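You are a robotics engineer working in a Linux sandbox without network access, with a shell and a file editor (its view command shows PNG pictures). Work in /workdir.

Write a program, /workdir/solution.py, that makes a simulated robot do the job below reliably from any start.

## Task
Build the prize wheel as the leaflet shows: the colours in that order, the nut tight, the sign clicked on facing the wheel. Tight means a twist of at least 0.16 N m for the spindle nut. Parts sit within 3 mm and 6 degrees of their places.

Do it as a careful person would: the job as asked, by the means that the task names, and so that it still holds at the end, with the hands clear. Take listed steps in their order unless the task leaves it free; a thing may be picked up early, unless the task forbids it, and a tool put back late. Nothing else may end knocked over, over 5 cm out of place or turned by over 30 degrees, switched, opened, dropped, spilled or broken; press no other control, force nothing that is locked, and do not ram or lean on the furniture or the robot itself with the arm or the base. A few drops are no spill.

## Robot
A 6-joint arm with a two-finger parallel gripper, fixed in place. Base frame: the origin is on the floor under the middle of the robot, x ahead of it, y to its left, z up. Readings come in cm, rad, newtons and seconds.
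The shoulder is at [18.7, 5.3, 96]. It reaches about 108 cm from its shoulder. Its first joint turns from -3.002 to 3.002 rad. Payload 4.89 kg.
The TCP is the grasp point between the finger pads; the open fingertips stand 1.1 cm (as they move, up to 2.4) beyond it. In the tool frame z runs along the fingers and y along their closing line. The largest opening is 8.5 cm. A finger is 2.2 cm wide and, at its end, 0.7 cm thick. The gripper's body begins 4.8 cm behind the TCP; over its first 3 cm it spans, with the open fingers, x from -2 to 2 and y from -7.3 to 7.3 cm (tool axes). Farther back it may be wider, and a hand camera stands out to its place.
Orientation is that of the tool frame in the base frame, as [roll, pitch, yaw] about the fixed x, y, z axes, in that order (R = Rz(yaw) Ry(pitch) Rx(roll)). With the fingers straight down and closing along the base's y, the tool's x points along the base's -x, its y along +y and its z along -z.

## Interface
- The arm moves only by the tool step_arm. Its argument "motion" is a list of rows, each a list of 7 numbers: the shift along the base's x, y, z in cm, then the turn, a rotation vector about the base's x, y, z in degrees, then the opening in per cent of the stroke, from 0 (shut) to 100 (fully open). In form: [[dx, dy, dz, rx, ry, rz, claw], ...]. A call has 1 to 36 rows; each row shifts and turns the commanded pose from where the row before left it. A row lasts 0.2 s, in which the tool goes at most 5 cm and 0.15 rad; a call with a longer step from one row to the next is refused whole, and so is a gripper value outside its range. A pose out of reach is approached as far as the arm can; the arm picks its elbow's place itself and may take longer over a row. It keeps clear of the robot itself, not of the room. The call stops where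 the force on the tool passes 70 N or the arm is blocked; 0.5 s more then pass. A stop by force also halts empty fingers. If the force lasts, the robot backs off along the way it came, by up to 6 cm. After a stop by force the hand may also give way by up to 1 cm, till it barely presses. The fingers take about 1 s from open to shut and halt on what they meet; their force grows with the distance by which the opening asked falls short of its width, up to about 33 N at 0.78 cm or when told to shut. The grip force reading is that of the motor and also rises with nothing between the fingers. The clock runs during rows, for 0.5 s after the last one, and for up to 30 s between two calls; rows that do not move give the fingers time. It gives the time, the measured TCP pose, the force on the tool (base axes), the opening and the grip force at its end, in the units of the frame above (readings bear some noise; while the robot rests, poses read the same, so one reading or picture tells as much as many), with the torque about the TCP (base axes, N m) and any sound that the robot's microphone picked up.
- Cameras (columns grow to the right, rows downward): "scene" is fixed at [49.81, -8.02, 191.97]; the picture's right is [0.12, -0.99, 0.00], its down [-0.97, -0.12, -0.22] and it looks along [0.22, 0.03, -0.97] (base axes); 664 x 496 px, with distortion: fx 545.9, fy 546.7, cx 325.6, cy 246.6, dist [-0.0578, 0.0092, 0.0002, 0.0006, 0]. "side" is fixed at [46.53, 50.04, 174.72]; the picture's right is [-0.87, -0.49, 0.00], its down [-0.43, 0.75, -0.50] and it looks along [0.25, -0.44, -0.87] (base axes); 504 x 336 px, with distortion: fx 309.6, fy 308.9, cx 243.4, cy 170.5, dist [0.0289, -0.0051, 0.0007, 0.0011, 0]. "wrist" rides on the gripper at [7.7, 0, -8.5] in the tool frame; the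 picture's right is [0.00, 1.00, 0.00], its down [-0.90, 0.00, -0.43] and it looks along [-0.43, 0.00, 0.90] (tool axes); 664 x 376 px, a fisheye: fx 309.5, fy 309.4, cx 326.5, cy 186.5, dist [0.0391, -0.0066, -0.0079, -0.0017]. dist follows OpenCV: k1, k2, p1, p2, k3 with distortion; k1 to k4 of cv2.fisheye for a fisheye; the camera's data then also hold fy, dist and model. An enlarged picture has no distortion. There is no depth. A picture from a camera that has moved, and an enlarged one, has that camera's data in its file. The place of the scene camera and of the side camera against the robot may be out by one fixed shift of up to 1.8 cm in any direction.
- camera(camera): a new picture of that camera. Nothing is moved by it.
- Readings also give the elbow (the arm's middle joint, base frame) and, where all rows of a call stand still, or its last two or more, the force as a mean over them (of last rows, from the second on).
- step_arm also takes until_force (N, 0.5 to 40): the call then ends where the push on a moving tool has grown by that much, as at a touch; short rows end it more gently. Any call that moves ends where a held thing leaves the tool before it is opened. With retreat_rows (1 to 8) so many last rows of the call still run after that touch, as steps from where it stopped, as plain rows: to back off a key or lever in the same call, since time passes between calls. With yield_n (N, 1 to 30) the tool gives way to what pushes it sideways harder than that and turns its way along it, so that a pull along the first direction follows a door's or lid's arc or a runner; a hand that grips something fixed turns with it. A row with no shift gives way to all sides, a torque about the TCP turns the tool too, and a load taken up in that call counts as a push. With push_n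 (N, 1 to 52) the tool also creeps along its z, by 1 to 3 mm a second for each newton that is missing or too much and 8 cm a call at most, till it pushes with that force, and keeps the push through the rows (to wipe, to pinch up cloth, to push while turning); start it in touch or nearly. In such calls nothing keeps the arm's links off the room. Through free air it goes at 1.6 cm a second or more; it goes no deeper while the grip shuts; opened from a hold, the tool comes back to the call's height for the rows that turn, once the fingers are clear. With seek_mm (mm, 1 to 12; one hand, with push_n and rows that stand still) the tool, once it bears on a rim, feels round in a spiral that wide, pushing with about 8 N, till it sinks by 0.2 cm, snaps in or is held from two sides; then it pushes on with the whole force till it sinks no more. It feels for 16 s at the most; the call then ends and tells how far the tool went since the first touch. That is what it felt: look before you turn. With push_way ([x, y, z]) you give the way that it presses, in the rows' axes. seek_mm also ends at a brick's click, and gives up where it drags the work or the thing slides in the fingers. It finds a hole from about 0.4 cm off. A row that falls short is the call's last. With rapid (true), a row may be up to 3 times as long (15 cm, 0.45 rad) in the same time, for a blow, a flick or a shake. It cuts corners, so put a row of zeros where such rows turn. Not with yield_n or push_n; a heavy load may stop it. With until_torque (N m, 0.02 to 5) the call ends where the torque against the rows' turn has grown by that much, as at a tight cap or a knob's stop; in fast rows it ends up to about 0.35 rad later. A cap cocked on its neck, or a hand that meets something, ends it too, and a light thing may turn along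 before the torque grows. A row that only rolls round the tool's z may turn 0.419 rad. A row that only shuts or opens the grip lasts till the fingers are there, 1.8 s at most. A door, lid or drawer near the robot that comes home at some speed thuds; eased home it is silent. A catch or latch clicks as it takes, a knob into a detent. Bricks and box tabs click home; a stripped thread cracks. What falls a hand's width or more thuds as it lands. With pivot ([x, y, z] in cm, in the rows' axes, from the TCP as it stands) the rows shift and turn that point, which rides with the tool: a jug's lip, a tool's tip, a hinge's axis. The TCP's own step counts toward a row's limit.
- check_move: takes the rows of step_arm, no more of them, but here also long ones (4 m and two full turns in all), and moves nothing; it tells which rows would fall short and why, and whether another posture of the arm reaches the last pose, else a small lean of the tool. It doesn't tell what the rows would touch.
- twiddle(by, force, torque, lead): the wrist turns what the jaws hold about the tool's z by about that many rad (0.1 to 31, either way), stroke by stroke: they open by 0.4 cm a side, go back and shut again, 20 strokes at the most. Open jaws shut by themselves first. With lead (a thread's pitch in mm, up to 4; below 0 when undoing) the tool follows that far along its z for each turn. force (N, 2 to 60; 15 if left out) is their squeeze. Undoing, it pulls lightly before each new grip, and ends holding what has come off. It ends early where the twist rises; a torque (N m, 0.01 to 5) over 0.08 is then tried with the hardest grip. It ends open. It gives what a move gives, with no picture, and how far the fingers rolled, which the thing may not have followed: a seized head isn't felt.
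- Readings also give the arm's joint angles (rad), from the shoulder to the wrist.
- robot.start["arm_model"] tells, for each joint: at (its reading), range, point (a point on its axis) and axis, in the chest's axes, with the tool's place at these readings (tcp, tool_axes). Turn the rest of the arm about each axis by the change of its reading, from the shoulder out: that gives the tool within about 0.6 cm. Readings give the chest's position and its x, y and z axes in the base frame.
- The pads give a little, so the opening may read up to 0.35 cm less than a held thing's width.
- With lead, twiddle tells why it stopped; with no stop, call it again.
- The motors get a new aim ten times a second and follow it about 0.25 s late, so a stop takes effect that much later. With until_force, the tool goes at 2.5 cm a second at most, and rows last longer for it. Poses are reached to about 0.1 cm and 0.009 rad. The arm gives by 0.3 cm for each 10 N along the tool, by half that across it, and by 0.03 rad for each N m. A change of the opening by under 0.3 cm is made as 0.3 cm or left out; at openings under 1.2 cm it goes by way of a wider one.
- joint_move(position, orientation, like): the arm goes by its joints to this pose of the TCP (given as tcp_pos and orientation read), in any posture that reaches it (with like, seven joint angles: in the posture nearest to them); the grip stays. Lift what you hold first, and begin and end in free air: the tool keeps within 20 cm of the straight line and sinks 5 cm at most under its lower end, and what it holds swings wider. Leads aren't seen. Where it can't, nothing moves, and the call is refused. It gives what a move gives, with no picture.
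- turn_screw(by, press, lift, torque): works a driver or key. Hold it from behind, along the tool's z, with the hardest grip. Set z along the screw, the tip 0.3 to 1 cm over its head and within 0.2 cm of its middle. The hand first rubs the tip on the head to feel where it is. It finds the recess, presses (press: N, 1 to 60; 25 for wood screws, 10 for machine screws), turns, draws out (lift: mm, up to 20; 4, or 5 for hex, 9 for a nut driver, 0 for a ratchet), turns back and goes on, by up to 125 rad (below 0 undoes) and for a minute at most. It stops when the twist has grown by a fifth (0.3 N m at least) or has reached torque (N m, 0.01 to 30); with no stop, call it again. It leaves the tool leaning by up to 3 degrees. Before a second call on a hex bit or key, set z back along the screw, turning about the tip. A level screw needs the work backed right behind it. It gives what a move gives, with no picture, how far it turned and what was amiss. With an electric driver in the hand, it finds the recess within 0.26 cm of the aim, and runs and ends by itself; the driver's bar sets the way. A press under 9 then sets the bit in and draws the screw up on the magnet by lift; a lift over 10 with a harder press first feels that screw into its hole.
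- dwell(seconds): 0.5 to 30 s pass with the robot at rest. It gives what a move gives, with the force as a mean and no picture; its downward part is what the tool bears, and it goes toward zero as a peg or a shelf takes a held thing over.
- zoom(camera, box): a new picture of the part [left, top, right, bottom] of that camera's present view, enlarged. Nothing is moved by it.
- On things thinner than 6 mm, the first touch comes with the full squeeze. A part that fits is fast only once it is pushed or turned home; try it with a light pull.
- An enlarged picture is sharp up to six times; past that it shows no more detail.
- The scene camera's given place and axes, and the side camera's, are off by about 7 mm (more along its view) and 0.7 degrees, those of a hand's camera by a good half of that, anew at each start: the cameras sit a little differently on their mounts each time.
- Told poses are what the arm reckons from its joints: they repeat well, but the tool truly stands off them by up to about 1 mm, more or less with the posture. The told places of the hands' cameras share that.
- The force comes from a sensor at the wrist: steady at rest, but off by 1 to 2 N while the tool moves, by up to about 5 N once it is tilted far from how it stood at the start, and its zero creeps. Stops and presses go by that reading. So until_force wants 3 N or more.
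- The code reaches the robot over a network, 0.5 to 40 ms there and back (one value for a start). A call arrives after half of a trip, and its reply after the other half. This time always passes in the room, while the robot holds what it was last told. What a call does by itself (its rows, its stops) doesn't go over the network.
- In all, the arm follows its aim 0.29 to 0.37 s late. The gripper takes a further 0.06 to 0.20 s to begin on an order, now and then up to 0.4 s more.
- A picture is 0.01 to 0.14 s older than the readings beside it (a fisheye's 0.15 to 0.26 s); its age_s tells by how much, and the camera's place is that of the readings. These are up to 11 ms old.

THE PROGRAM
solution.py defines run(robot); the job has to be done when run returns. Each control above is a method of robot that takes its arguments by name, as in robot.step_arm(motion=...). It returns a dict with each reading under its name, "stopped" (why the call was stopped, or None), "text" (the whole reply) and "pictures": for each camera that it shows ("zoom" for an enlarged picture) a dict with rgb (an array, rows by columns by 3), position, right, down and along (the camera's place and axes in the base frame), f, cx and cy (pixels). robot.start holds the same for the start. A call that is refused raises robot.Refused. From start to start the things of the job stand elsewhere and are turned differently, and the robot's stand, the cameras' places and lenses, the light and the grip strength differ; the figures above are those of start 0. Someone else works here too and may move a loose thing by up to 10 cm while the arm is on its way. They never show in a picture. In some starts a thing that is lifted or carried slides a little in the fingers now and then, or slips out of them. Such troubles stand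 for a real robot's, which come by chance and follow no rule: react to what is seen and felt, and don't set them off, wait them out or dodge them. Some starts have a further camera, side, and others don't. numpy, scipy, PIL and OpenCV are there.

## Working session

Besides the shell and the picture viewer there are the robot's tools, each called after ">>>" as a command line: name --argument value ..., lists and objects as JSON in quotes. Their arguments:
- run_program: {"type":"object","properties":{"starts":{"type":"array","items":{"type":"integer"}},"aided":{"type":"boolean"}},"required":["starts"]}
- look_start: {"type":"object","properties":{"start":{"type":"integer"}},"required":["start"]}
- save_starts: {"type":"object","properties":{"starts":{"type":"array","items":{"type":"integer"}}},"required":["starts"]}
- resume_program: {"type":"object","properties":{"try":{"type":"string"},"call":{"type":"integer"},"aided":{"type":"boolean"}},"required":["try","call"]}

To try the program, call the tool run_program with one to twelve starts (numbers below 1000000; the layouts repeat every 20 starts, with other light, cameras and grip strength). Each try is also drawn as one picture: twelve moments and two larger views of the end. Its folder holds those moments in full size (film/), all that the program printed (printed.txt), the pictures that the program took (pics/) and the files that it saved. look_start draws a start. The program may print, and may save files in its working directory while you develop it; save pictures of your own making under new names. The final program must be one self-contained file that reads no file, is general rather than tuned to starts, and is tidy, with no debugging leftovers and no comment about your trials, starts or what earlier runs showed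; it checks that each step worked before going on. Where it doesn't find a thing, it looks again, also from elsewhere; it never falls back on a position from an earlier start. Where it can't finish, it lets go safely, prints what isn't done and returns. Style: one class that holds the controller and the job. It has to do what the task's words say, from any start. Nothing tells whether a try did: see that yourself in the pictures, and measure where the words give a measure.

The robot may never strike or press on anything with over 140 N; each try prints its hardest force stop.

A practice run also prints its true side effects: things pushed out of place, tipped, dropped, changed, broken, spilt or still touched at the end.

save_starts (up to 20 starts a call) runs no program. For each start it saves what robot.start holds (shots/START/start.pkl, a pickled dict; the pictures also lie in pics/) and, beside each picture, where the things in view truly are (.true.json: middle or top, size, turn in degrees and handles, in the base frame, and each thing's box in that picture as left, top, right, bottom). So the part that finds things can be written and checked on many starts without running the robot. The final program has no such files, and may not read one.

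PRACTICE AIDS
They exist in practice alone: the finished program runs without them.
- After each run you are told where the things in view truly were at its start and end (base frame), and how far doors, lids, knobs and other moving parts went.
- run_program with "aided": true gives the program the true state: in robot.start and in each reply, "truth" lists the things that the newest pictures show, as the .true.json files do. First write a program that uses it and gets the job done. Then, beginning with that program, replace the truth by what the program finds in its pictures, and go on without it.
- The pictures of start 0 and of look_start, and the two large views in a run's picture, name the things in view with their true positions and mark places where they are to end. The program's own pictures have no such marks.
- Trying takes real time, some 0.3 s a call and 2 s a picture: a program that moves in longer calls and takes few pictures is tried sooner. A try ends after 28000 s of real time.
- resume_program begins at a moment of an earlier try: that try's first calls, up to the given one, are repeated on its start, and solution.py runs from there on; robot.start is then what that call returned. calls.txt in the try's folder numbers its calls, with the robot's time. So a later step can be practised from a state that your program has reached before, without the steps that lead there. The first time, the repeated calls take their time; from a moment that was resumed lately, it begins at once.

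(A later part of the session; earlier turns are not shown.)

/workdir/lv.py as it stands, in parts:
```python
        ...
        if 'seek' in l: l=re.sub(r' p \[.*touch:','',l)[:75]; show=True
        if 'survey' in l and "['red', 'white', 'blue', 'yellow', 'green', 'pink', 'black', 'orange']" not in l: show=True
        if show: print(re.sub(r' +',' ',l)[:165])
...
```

>>> run_program --starts '[200,205,207,208,209,210,212,213,214,216,217,219]' --aided true

```text
start 200: the program ran to its end; ended at 83 s after 48 calls; force stops 0; side effects: none; picture: runs/049_start200/film.png
truly, at the start (base frame, cm): prize wheel foot middle [79.9, -1.4, 78.9], turned -88.0 degrees; bearing collar middle [59.4, 31.1, 76.3], turned -130.0 degrees; spinning wheel middle [78.3, 24.7, 77.4], turned -90.0 degrees; red prize wedge middle [75.0, -41.0, 77.3], turned -96.0 degrees; white prize wedge middle [86.4, -23.0, 77.1], turned -59.0 degrees; blue prize wedge middle [65.2, -36.2, 77.3], turned -90.0 degrees; yellow prize wedge middle [85.2, -44.1, 77.3], turned -90.0 degrees; green prize wedge middle [72.0, -54.7, 76.4], turned -111.0 degrees; pink prize wedge middle [85.2, -36.2, 77.3], turned -90.0 degrees; black prize wedge middle [75.1, -24.5, 77.3], turned -148.0 degrees; orange prize wedge middle [65.2, -28.3, 77.3], turned -90.0 degrees; hub cover middle [75.5, 47.1, 76.0], turned 43.0 degrees; pointer post middle [67.0, 16.4, 80.2], turned -90.0 degrees; pointer arrow middle [68.7, -15.5, 75.6], turned 98.0 degrees; spindle nut middle [61.1, 4.3, 75.7], turned -71.0 degrees; prize wheel sign middle [99.3, 35.2, 76.0], turned 123.0 degrees
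truly, at the end (base frame, cm): prize wheel foot middle [79.9, -1.4, 78.9], turned -88.0 degrees; bearing collar middle [59.4, 31.1, 76.3], turned -130.0 degrees; spinning wheel middle [78.3, 24.7, 77.4], turned -90.0 degrees; red prize wedge middle [75.0, -41.0, 77.3], turned -96.0 degrees; white prize wedge middle [86.4, -23.0, 77.1], turned -59.0 degrees; blue prize wedge middle [65.2, -36.2, 77.3], turned -90.0 degrees; yellow prize wedge middle [85.2, -44.1, 77.3], turned -90.0 degrees; green prize wedge middle [72.0, -54.7, 76.4], turned -111.0 degrees; pink prize wedge middle [85.2, -36.2, 77.3], turned -90.0 degrees; black prize wedge middle [75.1, -24.5, 77.3], turned -148.0 degrees; orange prize wedge middle [65.2, -28.3, 77.3], turned -90.0 degrees; hub cover middle [75.5, 47.1, 76.0], turned 43.0 degrees; pointer post middle [67.0, 16.4, 80.2], turned -90.0 degrees; pointer arrow middle [68.7, -15.5, 75.6], turned 98.0 degrees; spindle nut middle [61.1, 4.3, 75.7], turned -71.0 degrees; prize wheel sign middle [99.3, 35.2, 76.0], turned 123.0 degrees

start 205: the program ran to its end; ended at 82 s after 47 calls; force stops 0; side effects: none; picture: runs/049_start205/film.png
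truly, at the start (base frame, cm): prize wheel foot middle [71.0, -4.8, 78.9], turned -177.0 degrees; bearing collar middle [56.3, 51.1, 75.8], turned -156.0 degrees; spinning wheel middle [68.3, 29.7, 77.4], turned -90.0 degrees; red prize wedge middle [65.1, -35.2, 77.3], turned -96.0 degrees; white prize wedge middle [75.2, -23.3, 77.3], turned -90.0 degrees; blue prize wedge middle [55.2, -31.2, 77.3], turned -90.0 degrees; yellow prize wedge middle [98.6, -26.6, 76.4], turned 79.0 degrees; green prize wedge middle [64.2, -50.6, 76.4], turned 34.0 degrees; pink prize wedge middle [88.2, -25.8, 76.4], turned -5.0 degrees; black prize wedge middle [55.1, -6.2, 76.4], turned 159.0 degrees; orange prize wedge middle [55.2, -23.3, 77.3], turned -90.0 degrees; hub cover middle [51.3, 31.1, 76.9], turned -178.0 degrees; pointer post middle [57.0, 21.4, 80.2], turned -90.0 degrees; pointer arrow middle [55.5, -39.1, 76.5], turned -90.0 degrees; spindle nut middle [49.3, 23.5, 75.9], turned 165.0 degrees; prize wheel sign middle [79.7, 13.8, 76.0], turned 164.0 degrees
truly, at the end (base frame, cm): prize wheel foot middle [71.0, -4.8, 78.9], turned -177.0 degrees; bearing collar middle [56.3, 51.1, 75.8], turned -156.0 degrees; spinning wheel middle [68.3, 29.7, 77.4], turned -90.0 degrees; red prize wedge middle [65.1, -35.2, 77.3], turned -96.0 degrees; white prize wedge middle [75.2, -23.3, 77.3], turned -90.0 degrees; blue prize wedge middle [55.2, -31.2, 77.3], turned -90.0 degrees; yellow prize wedge middle [98.6, -26.6, 76.4], turned 79.0 degrees; green prize wedge middle [64.2, -50.6, 76.4], turned 34.0 degrees; pink prize wedge middle [88.2, -25.8, 76.4], turned -5.0 degrees; black prize wedge middle [55.1, -6.2, 76.4], turned 159.0 degrees; orange prize wedge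 middle [55.2, -23.3, 77.3], turned -90.0 degrees; hub cover middle [51.3, 31.1, 76.9], turned -178.0 degrees; pointer post middle [57.0, 21.4, 80.2], turned -90.0 degrees; pointer arrow middle [55.5, -39.1, 76.5], turned -90.0 degrees; spindle nut middle [49.3, 23.5, 75.9], turned 165.0 degrees; prize wheel sign middle [79.7, 13.8, 76.0], turned 164.0 degrees

start 207: the program ran to its end; ended at 79 s after 47 calls; force stops 0; side effects: none; picture: runs/049_start207/film.png
truly, at the start (base frame, cm): prize wheel foot middle [72.0, -11.3, 78.9], turned -111.0 degrees; bearing collar middle [53.8, 27.8, 75.8], turned 134.0 degrees; spinning wheel middle [73.3, 14.7, 77.4], turned -90.0 degrees; red prize wedge middle [72.5, -45.1, 77.3], turned -93.0 degrees; white prize wedge middle [83.0, -31.5, 77.0], turned -179.0 degrees; blue prize wedge middle [61.8, -49.5, 77.3], turned -179.0 degrees; yellow prize wedge middle [82.1, -53.4, 77.3], turned -93.0 degrees; green prize wedge middle [72.1, -56.9, 77.3], turned -70.0 degrees; pink prize wedge middle [82.5, -45.6, 77.3], turned -93.0 degrees; black prize wedge middle [72.9, -31.6, 77.1], turned 162.0 degrees; orange prize wedge middle [58.0, -30.5, 77.0], turned 42.0 degrees; hub cover middle [70.3, 37.3, 76.0], turned 70.0 degrees; pointer post middle [62.0, 6.4, 80.2], turned -90.0 degrees; pointer arrow middle [68.4, -65.6, 75.6], turned -118.0 degrees; spindle nut middle [54.1, 7.1, 75.7], turned -23.0 degrees; prize wheel sign middle [88.5, 21.2, 76.2], turned -131.0 degrees
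truly, at the end (base frame, cm): prize wheel foot middle [72.0, -11.3, 78.9], turned -111.0 degrees; bearing collar middle [53.8, 27.8, 75.8], turned 134.0 degrees; spinning wheel middle [73.3, 14.7, 77.4], turned -90.0 degrees; red prize wedge middle [72.5, -45.1, 77.3], turned -93.0 degrees; white prize wedge middle [83.0, -31.5, 77.0], turned -179.0 degrees; blue prize wedge middle [61.8, -49.5, 77.3], turned -179.0 degrees; yellow prize wedge middle [82.1, -53.4, 77.3], turned -93.0 degrees; green prize wedge middle [72.1, -56.9, 77.3], turned -70.0 degrees; pink prize wedge middle [82.5, -45.6, 77.3], turned -93.0 degrees; black prize wedge middle [72.9, -31.6, 77.1], turned 162.0 degrees; orange prize wedge middle [58.0, -30.5, 77.0], turned 42.0 degrees; hub cover middle [70.3, 37.3, 76.0], turned 70.0 degrees; pointer post middle [62.0, 6.4, 80.2], turned -90.0 degrees; pointer arrow middle [68.4, -65.6, 75.6], turned -118.0 degrees; spindle nut middle [54.1, 7.1, 75.7], turned -23.0 degrees; prize wheel sign middle [88.5, 21.2, 76.2], turned -131.0 degrees

start 208: the program ran to its end; ended at 75 s after 45 calls; force stops 0; side effects: none; picture: runs/049_start208/film.png
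truly, at the start (base frame, cm): prize wheel foot middle [70.1, -14.4, 78.9], turned -20.0 degrees; bearing collar middle [62.6, 35.2, 75.8], turned 27.0 degrees; spinning wheel middle [68.3, 14.7, 77.4], turned -90.0 degrees; red prize wedge middle [63.4, -51.5, 77.3], turned -13.0 degrees; white prize wedge middle [74.9, -34.1, 77.3], turned 164.0 degrees; blue prize wedge middle [53.4, -64.4, 76.4], turned -32.0 degrees; yellow prize wedge middle [75.2, -55.4, 77.3], turned -94.0 degrees; green prize wedge middle [53.1, -37.6, 77.3], turned -104.0 degrees; pink prize wedge middle [72.9, -45.6, 77.3], turned -89.0 degrees; black prize wedge middle [62.7, -37.9, 77.3], turned -89.0 degrees; orange prize wedge middle [51.3, -18.5, 76.4], turned -111.0 degrees; hub cover middle [52.0, 0.3, 76.0], turned 155.0 degrees; pointer post middle [57.0, 6.4, 80.2], turned -90.0 degrees; pointer arrow middle [51.5, -55.6, 76.5], turned 82.0 degrees; spindle nut middle [48.8, -6.7, 75.7], turned 141.0 degrees; prize wheel sign middle [86.7, 22.5, 76.0], turned -117.0 degrees
truly, at the end (base frame, cm): prize wheel foot middle [70.1, -14.4, 78.9], turned -20.0 degrees; bearing collar middle [62.6, 35.2, 75.8], turned 27.0 degrees; spinning wheel middle [68.3, 14.7, 77.4], turned -90.0 degrees; red prize wedge middle [63.4, -51.5, 77.3], turned -13.0 degrees; white prize wedge middle [74.9, -34.1, 77.3], turned 164.0 degrees; blue prize wedge middle [53.4, -64.4, 76.4], turned -32.0 degrees; yellow prize wedge middle [75.2, -55.4, 77.3], turned -94.0 degrees; green prize wedge middle [53.1, -37.6, 77.3], turned -104.0 degrees; pink prize wedge middle [72.9, -45.6, 77.3], turned -89.0 degrees; black prize wedge middle [62.7, -37.9, 77.3], turned -89.0 degrees; orange prize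 wedge middle [51.3, -18.5, 76.4], turned -111.0 degrees; hub cover middle [52.0, 0.3, 76.0], turned 155.0 degrees; pointer post middle [57.0, 6.4, 80.2], turned -90.0 degrees; pointer arrow middle [51.5, -55.6, 76.5], turned 82.0 degrees; spindle nut middle [48.8, -6.7, 75.7], turned 141.0 degrees; prize wheel sign middle [86.7, 22.5, 76.0], turned -117.0 degrees

start 209: the program ran to its end; ended at 77 s after 47 calls; force stops 0; side effects: none; picture: runs/049_start209/film.png
truly, at the start (base frame, cm): prize wheel foot middle [69.6, 3.4, 78.9], turned 99.0 degrees; bearing collar middle [49.3, 10.3, 75.8], turned 0.0 degrees; spinning wheel middle [68.5, 34.0, 77.4], turned -89.0 degrees; red prize wedge middle [64.3, -26.2, 77.3], turned -87.0 degrees; white prize wedge middle [73.8, -17.7, 77.3], turned -87.0 degrees; blue prize wedge middle [54.3, -26.7, 77.3], turned -87.0 degrees; yellow prize wedge middle [74.7, -33.5, 77.3], turned -87.0 degrees; green prize wedge middle [64.9, -36.8, 77.3], turned 80.0 degrees; pink prize wedge middle [98.6, -26.3, 76.4], turned 174.0 degrees; black prize wedge middle [49.7, 0.5, 76.4], turned -111.0 degrees; orange prize wedge middle [53.7, -42.6, 76.4], turned -133.0 degrees; hub cover middle [48.8, 36.9, 76.5], turned 125.0 degrees; pointer post middle [57.3, 25.5, 80.2], turned -89.0 degrees; pointer arrow middle [48.8, -34.0, 76.3], turned 78.0 degrees; spindle nut middle [48.9, 29.7, 75.7], turned -97.0 degrees; prize wheel sign middle [83.7, 45.5, 76.2], turned 52.0 degrees
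truly, at the end (base frame, cm): prize wheel foot middle [69.6, 3.4, 78.9], turned 99.0 degrees; bearing collar middle [49.3, 10.3, 75.8], turned 0.0 degrees; spinning wheel middle [68.5, 34.0, 77.4], turned -89.0 degrees; red prize wedge middle [64.3, -26.2, 77.3], turned -87.0 degrees; white prize wedge middle [73.8, -17.7, 77.3], turned -87.0 degrees; blue prize wedge middle [54.3, -26.7, 77.3], turned -87.0 degrees; yellow prize wedge middle [74.7, -33.5, 77.3], turned -87.0 degrees; green prize wedge middle [64.9, -36.8, 77.3], turned 80.0 degrees; pink prize wedge middle [98.6, -26.3, 76.4], turned 174.0 degrees; black prize wedge middle [49.7, 0.5, 76.4], turned -111.0 degrees; orange prize wedge middle [53.7, -42.6, 76.4], turned -133.0 degrees; hub cover middle [48.8, 36.9, 76.5], turned 125.0 degrees; pointer post middle [57.3, 25.5, 80.2], turned -89.0 degrees; pointer arrow middle [48.8, -34.0, 76.3], turned 78.0 degrees; spindle nut middle [48.9, 29.7, 75.7], turned -97.0 degrees; prize wheel sign middle [83.7, 45.5, 76.2], turned 52.0 degrees

start 210: the program ran to its end; ended at 76 s after 45 calls; force stops 0; side effects: none; picture: runs/049_start210/film.png
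truly, at the start (base frame, cm): prize wheel foot middle [66.2, -3.8, 78.9], turned -89.0 degrees; bearing collar middle [60.2, 45.9, 75.8], turned 166.0 degrees; spinning wheel middle [63.3, 24.7, 77.4], turned -90.0 degrees; red prize wedge middle [60.2, -36.2, 77.3], turned -90.0 degrees; white prize wedge middle [89.5, -36.3, 76.4], turned 108.0 degrees; blue prize wedge middle [50.2, -36.2, 77.3], turned -90.0 degrees; yellow prize wedge middle [70.2, -44.1, 77.3], turned -90.0 degrees; green prize wedge middle [60.2, -44.1, 77.3], turned -90.0 degrees; pink prize wedge middle [70.2, -36.2, 77.3], turned -90.0 degrees; black prize wedge middle [47.3, 1.4, 76.4], turned -108.0 degrees; orange prize wedge middle [47.3, -15.7, 76.4], turned 62.0 degrees; hub cover middle [45.9, 12.3, 76.5], turned -15.0 degrees; pointer post middle [52.0, 16.4, 80.2], turned -90.0 degrees; pointer arrow middle [59.8, -55.1, 75.6], turned 62.0 degrees; spindle nut middle [61.4, 40.9, 75.7], turned 178.0 degrees; prize wheel sign middle [81.4, 36.0, 76.0], turned 49.0 degrees
truly, at the end (base frame, cm): prize wheel foot middle [66.2, -3.8, 78.9], turned -89.0 degrees; bearing collar middle [60.2, 45.9, 75.8], turned 166.0 degrees; spinning wheel middle [63.3, 24.7, 77.4], turned -90.0 degrees; red prize wedge middle [60.2, -36.2, 77.3], turned -90.0 degrees; white prize wedge middle [89.5, -36.3, 76.4], turned 108.0 degrees; blue prize wedge middle [50.2, -36.2, 77.3], turned -90.0 degrees; yellow prize wedge middle [70.2, -44.1, 77.3], turned -90.0 degrees; green prize wedge middle [60.2, -44.1, 77.3], turned -90.0 degrees; pink prize wedge middle [70.2, -36.2, 77.3], turned -90.0 degrees; black prize wedge middle [47.3, 1.4, 76.4], turned -108.0 degrees; orange prize wedge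 middle [47.3, -15.7, 76.4], turned 62.0 degrees; hub cover middle [45.9, 12.3, 76.5], turned -15.0 degrees; pointer post middle [52.0, 16.4, 80.2], turned -90.0 degrees; pointer arrow middle [59.8, -55.1, 75.6], turned 62.0 degrees; spindle nut middle [61.4, 40.9, 75.7], turned 178.0 degrees; prize wheel sign middle [81.4, 36.0, 76.0], turned 49.0 degrees

start 212: the program ran to its end; ended at 74 s after 45 calls; force stops 0; side effects: none; picture: runs/049_start212/film.png
truly, at the start (base frame, cm): prize wheel foot middle [59.4, -7.1, 78.9], turned -83.0 degrees; bearing collar middle [41.0, 2.9, 75.8], turned -5.0 degrees; spinning wheel middle [57.6, 18.1, 77.4], turned -90.0 degrees; red prize wedge middle [54.0, -40.9, 77.3], turned -91.0 degrees; white prize wedge middle [69.1, -32.3, 77.3], turned 171.0 degrees; blue prize wedge middle [39.2, -38.6, 77.3], turned -53.0 degrees; yellow prize wedge middle [63.9, -49.0, 77.3], turned -91.0 degrees; green prize wedge middle [43.7, -60.0, 76.4], turned 81.0 degrees; pink prize wedge middle [64.0, -41.1, 77.3], turned -91.0 degrees; black prize wedge middle [54.8, -31.4, 77.3], turned -20.0 degrees; orange prize wedge middle [40.1, -22.4, 76.4], turned 92.0 degrees; hub cover middle [55.6, 40.4, 76.0], turned -130.0 degrees; pointer post middle [46.3, 9.7, 80.2], turned -90.0 degrees; pointer arrow middle [51.0, -20.1, 75.6], turned 84.0 degrees; spindle nut middle [42.0, 12.7, 76.6], turned 47.0 degrees; prize wheel sign middle [68.0, 27.9, 78.9], turned -90.0 degrees
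truly, at the end (base frame, cm): prize wheel foot middle [59.4, -7.1, 78.9], turned -83.0 degrees; bearing collar middle [41.0, 2.9, 75.8], turned -5.0 degrees; spinning wheel middle [57.6, 18.1, 77.4], turned -90.0 degrees; red prize wedge middle [54.0, -40.9, 77.3], turned -91.0 degrees; white prize wedge middle [69.1, -32.3, 77.3], turned 171.0 degrees; blue prize wedge middle [39.2, -38.6, 77.3], turned -53.0 degrees; yellow prize wedge middle [63.9, -49.0, 77.3], turned -91.0 degrees; green prize wedge middle [43.7, -60.0, 76.4], turned 81.0 degrees; pink prize wedge middle [64.0, -41.1, 77.3], turned -91.0 degrees; black prize wedge middle [54.8, -31.4, 77.3], turned -20.0 degrees; orange prize wedge middle [40.1, -22.4, 76.4], turned 92.0 degrees; hub cover middle [55.6, 40.4, 76.0], turned -130.0 degrees; pointer post middle [46.3, 9.7, 80.2], turned -90.0 degrees; pointer arrow middle [51.0, -20.1, 75.6], turned 84.0 degrees; spindle nut middle [42.0, 12.7, 76.6], turned 47.0 degrees; prize wheel sign middle [68.0, 27.9, 78.9], turned -90.0 degrees

start 213: the program ran to its end; ended at 83 s after 48 calls; force stops 0; side effects: none; picture: runs/049_start213/film.png
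truly, at the start (base frame, cm): prize wheel foot middle [72.7, 7.2, 78.9], turned -107.0 degrees; bearing collar middle [56.6, 51.4, 75.8], turned 158.0 degrees; spinning wheel middle [73.3, 34.7, 77.4], turned -90.0 degrees; red prize wedge middle [70.2, -26.2, 77.3], turned -90.0 degrees; white prize wedge middle [80.2, -18.3, 77.3], turned -90.0 degrees; blue prize wedge middle [71.5, -35.0, 77.3], turned -79.0 degrees; yellow prize wedge middle [81.7, -9.7, 76.4], turned -88.0 degrees; green prize wedge middle [63.8, -47.3, 76.4], turned -27.0 degrees; pink prize wedge middle [83.5, -29.2, 77.3], turned 103.0 degrees; black prize wedge middle [70.2, -18.3, 77.3], turned -90.0 degrees; orange prize wedge middle [57.0, -11.5, 76.8], turned 125.0 degrees; hub cover middle [55.1, 15.2, 76.0], turned 4.0 degrees; pointer post middle [62.0, 26.4, 80.2], turned -90.0 degrees; pointer arrow middle [55.4, -31.3, 76.5], turned -57.0 degrees; spindle nut middle [53.9, 34.3, 76.3], turned -96.0 degrees; prize wheel sign middle [90.0, 43.2, 76.0], turned -3.0 degrees
truly, at the end (base frame, cm): prize wheel foot middle [72.7, 7.2, 78.9], turned -107.0 degrees; bearing collar middle [56.6, 51.4, 75.8], turned 158.0 degrees; spinning wheel middle [73.3, 34.7, 77.4], turned -90.0 degrees; red prize wedge middle [70.2, -26.2, 77.3], turned -90.0 degrees; white prize wedge middle [80.2, -18.3, 77.3], turned -90.0 degrees; blue prize wedge middle [71.5, -35.0, 77.3], turned -79.0 degrees; yellow prize wedge middle [81.7, -9.7, 76.4], turned -88.0 degrees; green prize wedge middle [63.8, -47.3, 76.4], turned -27.0 degrees; pink prize wedge middle [83.5, -29.2, 77.3], turned 103.0 degrees; black prize wedge middle [70.2, -18.3, 77.3], turned -90.0 degrees; orange prize wedge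 middle [57.0, -11.5, 76.8], turned 125.0 degrees; hub cover middle [55.1, 15.2, 76.0], turned 4.0 degrees; pointer post middle [62.0, 26.4, 80.2], turned -90.0 degrees; pointer arrow middle [55.4, -31.3, 76.5], turned -57.0 degrees; spindle nut middle [53.9, 34.3, 76.3], turned -96.0 degrees; prize wheel sign middle [90.0, 43.2, 76.0], turned -3.0 degrees

start 214: the program ran to its end; ended at 79 s after 47 calls; force stops 0; side effects: none; picture: runs/049_start214/film.png
truly, at the start (base frame, cm): prize wheel foot middle [74.9, 8.5, 78.9], turned 47.0 degrees; bearing collar middle [63.9, 52.5, 75.8], turned 157.0 degrees; spinning wheel middle [73.3, 34.7, 77.4], turned -90.0 degrees; red prize wedge middle [71.0, -26.2, 77.3], turned -87.0 degrees; white prize wedge middle [84.2, -11.7, 77.0], turned 165.0 degrees; blue prize wedge middle [61.1, -26.6, 77.3], turned -87.0 degrees; yellow prize wedge middle [81.4, -35.8, 77.3], turned 72.0 degrees; green prize wedge middle [71.4, -34.0, 77.3], turned -87.0 degrees; pink prize wedge middle [83.3, -22.8, 77.3], turned 2.0 degrees; black prize wedge middle [72.3, -12.1, 77.0], turned 74.0 degrees; orange prize wedge middle [53.4, -11.4, 76.4], turned -21.0 degrees; hub cover middle [54.1, 28.9, 76.6], turned -34.0 degrees; pointer post middle [62.0, 26.4, 80.2], turned -90.0 degrees; pointer arrow middle [58.0, -38.0, 76.5], turned 47.0 degrees; spindle nut middle [57.3, 5.1, 75.7], turned 125.0 degrees; prize wheel sign middle [93.6, 36.8, 76.0], turned 165.0 degrees
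truly, at the end (base frame, cm): prize wheel foot middle [74.9, 8.5, 78.9], turned 47.0 degrees; bearing collar middle [63.9, 52.5, 75.8], turned 157.0 degrees; spinning wheel middle [73.3, 34.7, 77.4], turned -90.0 degrees; red prize wedge middle [71.0, -26.2, 77.3], turned -87.0 degrees; white prize wedge middle [84.2, -11.7, 77.0], turned 165.0 degrees; blue prize wedge middle [61.1, -26.6, 77.3], turned -87.0 degrees; yellow prize wedge middle [81.4, -35.8, 77.3], turned 72.0 degrees; green prize wedge middle [71.4, -34.0, 77.3], turned -87.0 degrees; pink prize wedge middle [83.3, -22.8, 77.3], turned 2.0 degrees; black prize wedge middle [72.3, -12.1, 77.0], turned 74.0 degrees; orange prize wedge middle [53.4, -11.4, 76.4], turned -21.0 degrees; hub cover middle [54.1, 28.9, 76.6], turned -34.0 degrees; pointer post middle [62.0, 26.4, 80.2], turned -90.0 degrees; pointer arrow middle [58.0, -38.0, 76.5], turned 47.0 degrees; spindle nut middle [57.3, 5.1, 75.7], turned 125.0 degrees; prize wheel sign middle [93.6, 36.8, 76.0], turned 165.0 degrees

start 216: the program ran to its end; ended at 80 s after 47 calls; force stops 0; side effects: none; picture: runs/049_start216/film.png
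truly, at the start (base frame, cm): prize wheel foot middle [77.0, -2.4, 78.9], turned -60.0 degrees; bearing collar middle [58.5, 25.7, 75.8], turned 160.0 degrees; spinning wheel middle [78.3, 29.7, 77.4], turned -90.0 degrees; red prize wedge middle [75.2, -31.2, 77.3], turned -90.0 degrees; white prize wedge middle [85.2, -23.3, 77.3], turned -90.0 degrees; blue prize wedge middle [65.2, -31.2, 77.3], turned -90.0 degrees; yellow prize wedge middle [100.3, -34.3, 76.4], turned 175.0 degrees; green prize wedge middle [76.8, -42.9, 77.3], turned 17.0 degrees; pink prize wedge middle [86.5, -39.2, 77.3], turned -2.0 degrees; black prize wedge middle [75.2, -23.3, 77.3], turned -90.0 degrees; orange prize wedge middle [63.6, -21.8, 77.3], turned -72.0 degrees; hub cover middle [70.2, 45.2, 76.5], turned 68.0 degrees; pointer post middle [67.0, 21.4, 80.2], turned -90.0 degrees; pointer arrow middle [62.2, -46.1, 75.9], turned -44.0 degrees; spindle nut middle [57.9, 33.3, 75.7], turned -9.0 degrees; prize wheel sign middle [96.4, 37.2, 76.0], turned -68.0 degrees
truly, at the end (base frame, cm): prize wheel foot middle [77.0, -2.4, 78.9], turned -60.0 degrees; bearing collar middle [58.5, 25.7, 75.8], turned 160.0 degrees; spinning wheel middle [78.3, 29.7, 77.4], turned -90.0 degrees; red prize wedge middle [75.2, -31.2, 77.3], turned -90.0 degrees; white prize wedge middle [85.2, -23.3, 77.3], turned -90.0 degrees; blue prize wedge middle [65.2, -31.2, 77.3], turned -90.0 degrees; yellow prize wedge middle [100.3, -34.3, 76.4], turned 175.0 degrees; green prize wedge middle [76.8, -42.9, 77.3], turned 17.0 degrees; pink prize wedge middle [86.5, -39.2, 77.3], turned -2.0 degrees; black prize wedge middle [75.2, -23.3, 77.3], turned -90.0 degrees; orange prize wedge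 middle [63.6, -21.8, 77.3], turned -72.0 degrees; hub cover middle [70.2, 45.2, 76.5], turned 68.0 degrees; pointer post middle [67.0, 21.4, 80.2], turned -90.0 degrees; pointer arrow middle [62.2, -46.1, 75.9], turned -44.0 degrees; spindle nut middle [57.9, 33.3, 75.7], turned -9.0 degrees; prize wheel sign middle [96.4, 37.2, 76.0], turned -68.0 degrees

start 217: the program ran to its end; ended at 77 s after 45 calls; force stops 0; side effects: none; picture: runs/049_start217/film.png
truly, at the start (base frame, cm): prize wheel foot middle [62.1, -10.6, 78.9], turned -62.0 degrees; bearing collar middle [60.3, 33.7, 75.8], turned -58.0 degrees; spinning wheel middle [63.3, 14.7, 77.4], turned -90.0 degrees; red prize wedge middle [61.7, -46.3, 77.3], turned -90.0 degrees; white prize wedge middle [73.1, -29.7, 76.4], turned -10.0 degrees; blue prize wedge middle [47.3, -58.0, 77.5], turned 176.0 degrees; yellow prize wedge middle [78.2, -55.7, 77.1], turned -8.0 degrees; green prize wedge middle [64.8, -57.9, 77.3], turned -116.0 degrees; pink prize wedge middle [72.4, -43.0, 77.3], turned -173.0 degrees; black prize wedge middle [55.3, -28.7, 76.4], turned -1.0 degrees; orange prize wedge middle [51.2, -43.0, 77.3], turned 29.0 degrees; hub cover middle [53.8, 31.6, 76.0], turned -97.0 degrees; pointer post middle [52.0, 6.4, 80.2], turned -90.0 degrees; pointer arrow middle [42.5, -18.7, 75.6], turned -71.0 degrees; spindle nut middle [42.4, 12.7, 75.7], turned -134.0 degrees; prize wheel sign middle [79.8, 26.4, 76.0], turned 163.0 degrees
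truly, at the end (base frame, cm): prize wheel foot middle [62.1, -10.6, 78.9], turned -62.0 degrees; bearing collar middle [60.3, 33.7, 75.8], turned -58.0 degrees; spinning wheel middle [63.3, 14.7, 77.4], turned -90.0 degrees; red prize wedge middle [61.7, -46.3, 77.3], turned -90.0 degrees; white prize wedge middle [73.1, -29.7, 76.4], turned -10.0 degrees; blue prize wedge middle [47.3, -58.0, 77.5], turned 176.0 degrees; yellow prize wedge middle [78.2, -55.7, 77.1], turned -8.0 degrees; green prize wedge middle [64.8, -57.9, 77.3], turned -116.0 degrees; pink prize wedge middle [72.4, -43.0, 77.3], turned -173.0 degrees; black prize wedge middle [55.3, -28.7, 76.4], turned -1.0 degrees; orange prize wedge middle [51.2, -43.0, 77.3], turned 29.0 degrees; hub cover middle [53.8, 31.6, 76.0], turned -97.0 degrees; pointer post middle [52.0, 6.4, 80.2], turned -90.0 degrees; pointer arrow middle [42.5, -18.7, 75.6], turned -71.0 degrees; spindle nut middle [42.4, 12.7, 75.7], turned -134.0 degrees; prize wheel sign middle [79.8, 26.4, 76.0], turned 163.0 degrees

start 219: the program ran to its end; ended at 78 s after 47 calls; force stops 0; side effects: none; picture: runs/049_start219/film.png
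truly, at the start (base frame, cm): prize wheel foot middle [75.7, -8.1, 78.9], turned 149.0 degrees; bearing collar middle [54.9, 25.6, 76.7], turned 116.0 degrees; spinning wheel middle [71.9, 23.2, 77.4], turned -88.0 degrees; red prize wedge middle [70.2, -36.2, 77.3], turned -90.0 degrees; white prize wedge middle [80.2, -28.3, 77.3], turned -90.0 degrees; blue prize wedge middle [56.6, -15.2, 76.4], turned -169.0 degrees; yellow prize wedge middle [80.2, -44.1, 77.3], turned -90.0 degrees; green prize wedge middle [70.2, -27.8, 77.3], turned 89.0 degrees; pink prize wedge middle [80.2, -36.2, 77.3], turned -90.0 degrees; black prize wedge middle [60.2, -43.7, 77.3], turned -178.0 degrees; orange prize wedge middle [54.9, -29.5, 77.2], turned -180.0 degrees; hub cover middle [64.6, 38.8, 76.5], turned 35.0 degrees; pointer post middle [60.8, 14.6, 80.2], turned -88.0 degrees; pointer arrow middle [70.5, -58.4, 75.6], turned 49.0 degrees; spindle nut middle [59.0, 5.0, 75.7], turned -29.0 degrees; prize wheel sign middle [92.4, 32.8, 76.0], turned 101.0 degrees
truly, at the end (base frame, cm): prize wheel foot middle [75.7, -8.1, 78.9], turned 149.0 degrees; bearing collar middle [54.9, 25.6, 76.7], turned 116.0 degrees; spinning wheel middle [71.9, 23.2, 77.4], turned -88.0 degrees; red prize wedge middle [70.2, -36.2, 77.3], turned -90.0 degrees; white prize wedge middle [80.2, -28.3, 77.3], turned -90.0 degrees; blue prize wedge middle [56.6, -15.2, 76.4], turned -169.0 degrees; yellow prize wedge middle [80.2, -44.1, 77.3], turned -90.0 degrees; green prize wedge middle [70.2, -27.8, 77.3], turned 89.0 degrees; pink prize wedge middle [80.2, -36.2, 77.3], turned -90.0 degrees; black prize wedge middle [60.2, -43.7, 77.3], turned -178.0 degrees; orange prize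 wedge middle [54.9, -29.5, 77.2], turned -180.0 degrees; hub cover middle [64.6, 38.8, 76.5], turned 35.0 degrees; pointer post middle [60.8, 14.6, 80.2], turned -88.0 degrees; pointer arrow middle [70.5, -58.4, 75.6], turned 49.0 degrees; spindle nut middle [59.0, 5.0, 75.7], turned -29.0 degrees; prize wheel sign middle [92.4, 32.8, 76.0], turned 101.0 degrees
```

```bash
cd /workdir; for f in runs/049*/log.txt; do echo $f; cut -c1-150 $f | sed "s/\['red', 'white', 'blue', 'yellow', 'green', 'pink', 'black', 'orange'\]/usual/"; done
```

```text
runs/049_start200/log.txt
  leaflet doubt 1.0
  #37 located foot 0.61 [79.8 -1.3 78.8] err [-0.1   0.08 -0.05] tilt 0.1/0 
#48 survey table 74.96 usual
leaflet [107.42  -4.74  88.42] boards [75.46 26.18 75.4 ] [ 75.43 -35.91  75.4 ]
runs/049_start205/log.txt
  leaflet doubt 1.0
  #37 located foot 0.39 [71.  -4.8 78.9] err [-0.05  0.03 -0.04] tilt 0.1/0 
#47 survey table 74.96 usual
leaflet [94.95  2.88 88.2 ] boards [65.47 31.18 75.41] [ 65.5  -31.06  75.4 ]
runs/049_start207/log.txt
  leaflet doubt 1.3
  #37 located foot 0.60 [ 72.  -11.3  78.8] err [-0.02 -0.03 -0.06] tilt 0.2/0 
#47 survey table 74.91 usual
leaflet [101.11 -11.45  88.12] boards [70.49 16.15 75.36] [ 72.8  -44.75  75.36]
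runs/049_start208/log.txt
  leaflet doubt 0.8
  #35 located foot 0.63 [ 70.1 -14.4  78.9] err [-0.01  0.01 -0.04] tilt 0.1/0 
#45 survey table 74.93 usual
    white err [-12.11  -3.73  -0.16] tilt 2.4/0
leaflet [ 92.44 -13.2   88.42] boards [65.5  16.18 75.38] [ 63.28 -45.69  75.38]
runs/049_start209/log.txt
  leaflet doubt 1.4
  #36 located foot 0.61 [69.6  3.3 78.8] err [ 0.04 -0.12 -0.05] tilt 0.3/0 
#47 survey table 74.95 usual
leaflet [94.95  8.67 88.2 ] boards [65.77 35.31 75.4 ] [ 64.65 -26.12  75.4 ]
runs/049_start210/log.txt
  leaflet doubt 1.1
  #35 located foot 0.65 [66.2 -3.9 78.9] err [ 0.01 -0.09 -0.03] tilt 0.1/0 
#45 survey table 74.96 usual
leaflet [91.35 -7.19 88.5 ] boards [60.47 26.12 75.41] [ 60.44 -36.26  75.42]
runs/049_start212/log.txt
  leaflet doubt 1.2
  #35 located foot 0.63 [59.4 -7.1 78.9] err [-0.04 -0.03 -0.03] tilt 0.2/0 
#45 survey table 74.98 usual
leaflet [ 86.12 -10.97  88.05] boards [54.7  19.53 75.43] [ 54.09 -40.17  75.44]
runs/049_start213/log.txt
  leaflet doubt 0.8
  #37 located foot 0.30 [72.8  7.2 78.9] err [ 0.06  0.02 -0.03] tilt 0.2/0 
#48 survey table 74.99 usual
    post err [ 0.04 -1.28 -0.04] tilt 4.4/0
leaflet [98.34  2.57 88.45] boards [70.48 36.19 75.44] [ 70.51 -26.11  75.44]
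runs/049_start214/log.txt
  leaflet doubt 1.3
  #36 located foot 0.54 [74.7  8.5 78.8] err [-0.21 -0.01 -0.06] tilt 0.2/0 
#47 survey table 74.85 usual
leaflet [100.88   2.54  88.41] boards [70.33 36.14 75.3 ] [ 71.24 -25.97  75.3 ]
runs/049_start216/log.txt
  leaflet doubt 1.0
  #36 located foot 0.63 [77.  -2.3 78.8] err [-0.01  0.11 -0.05] tilt 0.1/0 
#47 survey table 74.93 usual
leaflet [101.37  -4.39  88.7 ] boards [75.47 31.18 75.38] [ 75.49 -31.01  75.38]
runs/049_start217/log.txt
  leaflet doubt 1.3
  #35 located foot 0.65 [ 62.1 -10.5  78.9] err [-0.01  0.14 -0.04] tilt 0.2/0 
#45 survey table 74.95 usual
leaflet [ 92.1  -16.31  88.28] boards [60.42 16.2  75.4 ] [ 61.94 -46.03  75.39]
runs/049_start219/log.txt
  leaflet doubt 1.2
  #36 located foot 0.36 [75.7 -8.1 78.9] err [ 0.04  0.05 -0.01] tilt 0.1/0 
#47 survey table 75.03 usual
leaflet [101.53  -5.21  88.37] boards [69.06 24.67 75.48] [ 70.56 -35.83  75.49]
```

```bash
cd /workdir && ls && wc -l src/*.py && cat mk.sh && ls runs | tail -20
```

```text
a.jpg
base.py
collect.py
core.py
dev.py
drop.py
e0.py
e1.py
e2.py
e20.py
e21.py
e22.py
e23.py
e24.py
e25.py
e26.py
e27.py
e28.py
e29.py
e3.py
e4.py
ed.py
geo.py
l2.sh
lv.py
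mc.py
mk.sh
mont.py
off.py
pics
r16.sh
rs.sh
runs
rv.py
shots
solution.py
src
start0
sv.py
t1.py
t10.py
t11.py
t12.py
t13.py
t14.py
t15.py
t16.py
t17.py
t18.py
t2.py
t20.py
t21.py
t22.py
t23.py
t24.py
t25.py
t26.py
t27.py
t28.py
t29.py
t3.py
t30.py
t31.py
t32.py
t33.py
t34.py
t35.py
t36.py
t4.py
t5.py
t6.py
t7.py
t8.py
t9.py
v
vis.py
  191 src/10_geometry.py
  219 src/20_models.py
  291 src/30_vision.py
  279 src/40_arm.py
  250 src/50_find.py
  275 src/60_handle.py
  144 src/70_job.py
 1649 total
#!/bin/bash
# mk.sh [extra files...] : builds solution.py from src (+ dev files)
cd /workdir
python3 - "$@" <<'PY'
import sys,glob
parts=[open(f).read().strip('\n') for f in sorted(glob.glob('src/*.py'))]
out=''
for f,p in zip(sorted(glob.glob('src/*.py')),parts):
    out+=('' if not out else '\n\n' if p.startswith('    ') else '\n\n\n')+p
out+='\n'
open('core.py','w').write(out)
for f in sys.argv[1:]: out+='\n\n'+open(f).read()
open('solution.py','w').write(out)
PY
python3 -c "import ast;ast.parse(open('solution.py').read())" && wc -l solution.py
047_start23
047_start24
047_start25
047_start26
048_start25
048_start27
048_start28
048_start29
049_start200
049_start205
049_start207
049_start208
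049_start209
049_start210
049_start212
049_start213
049_start214
049_start216
049_start217
049_start219
```

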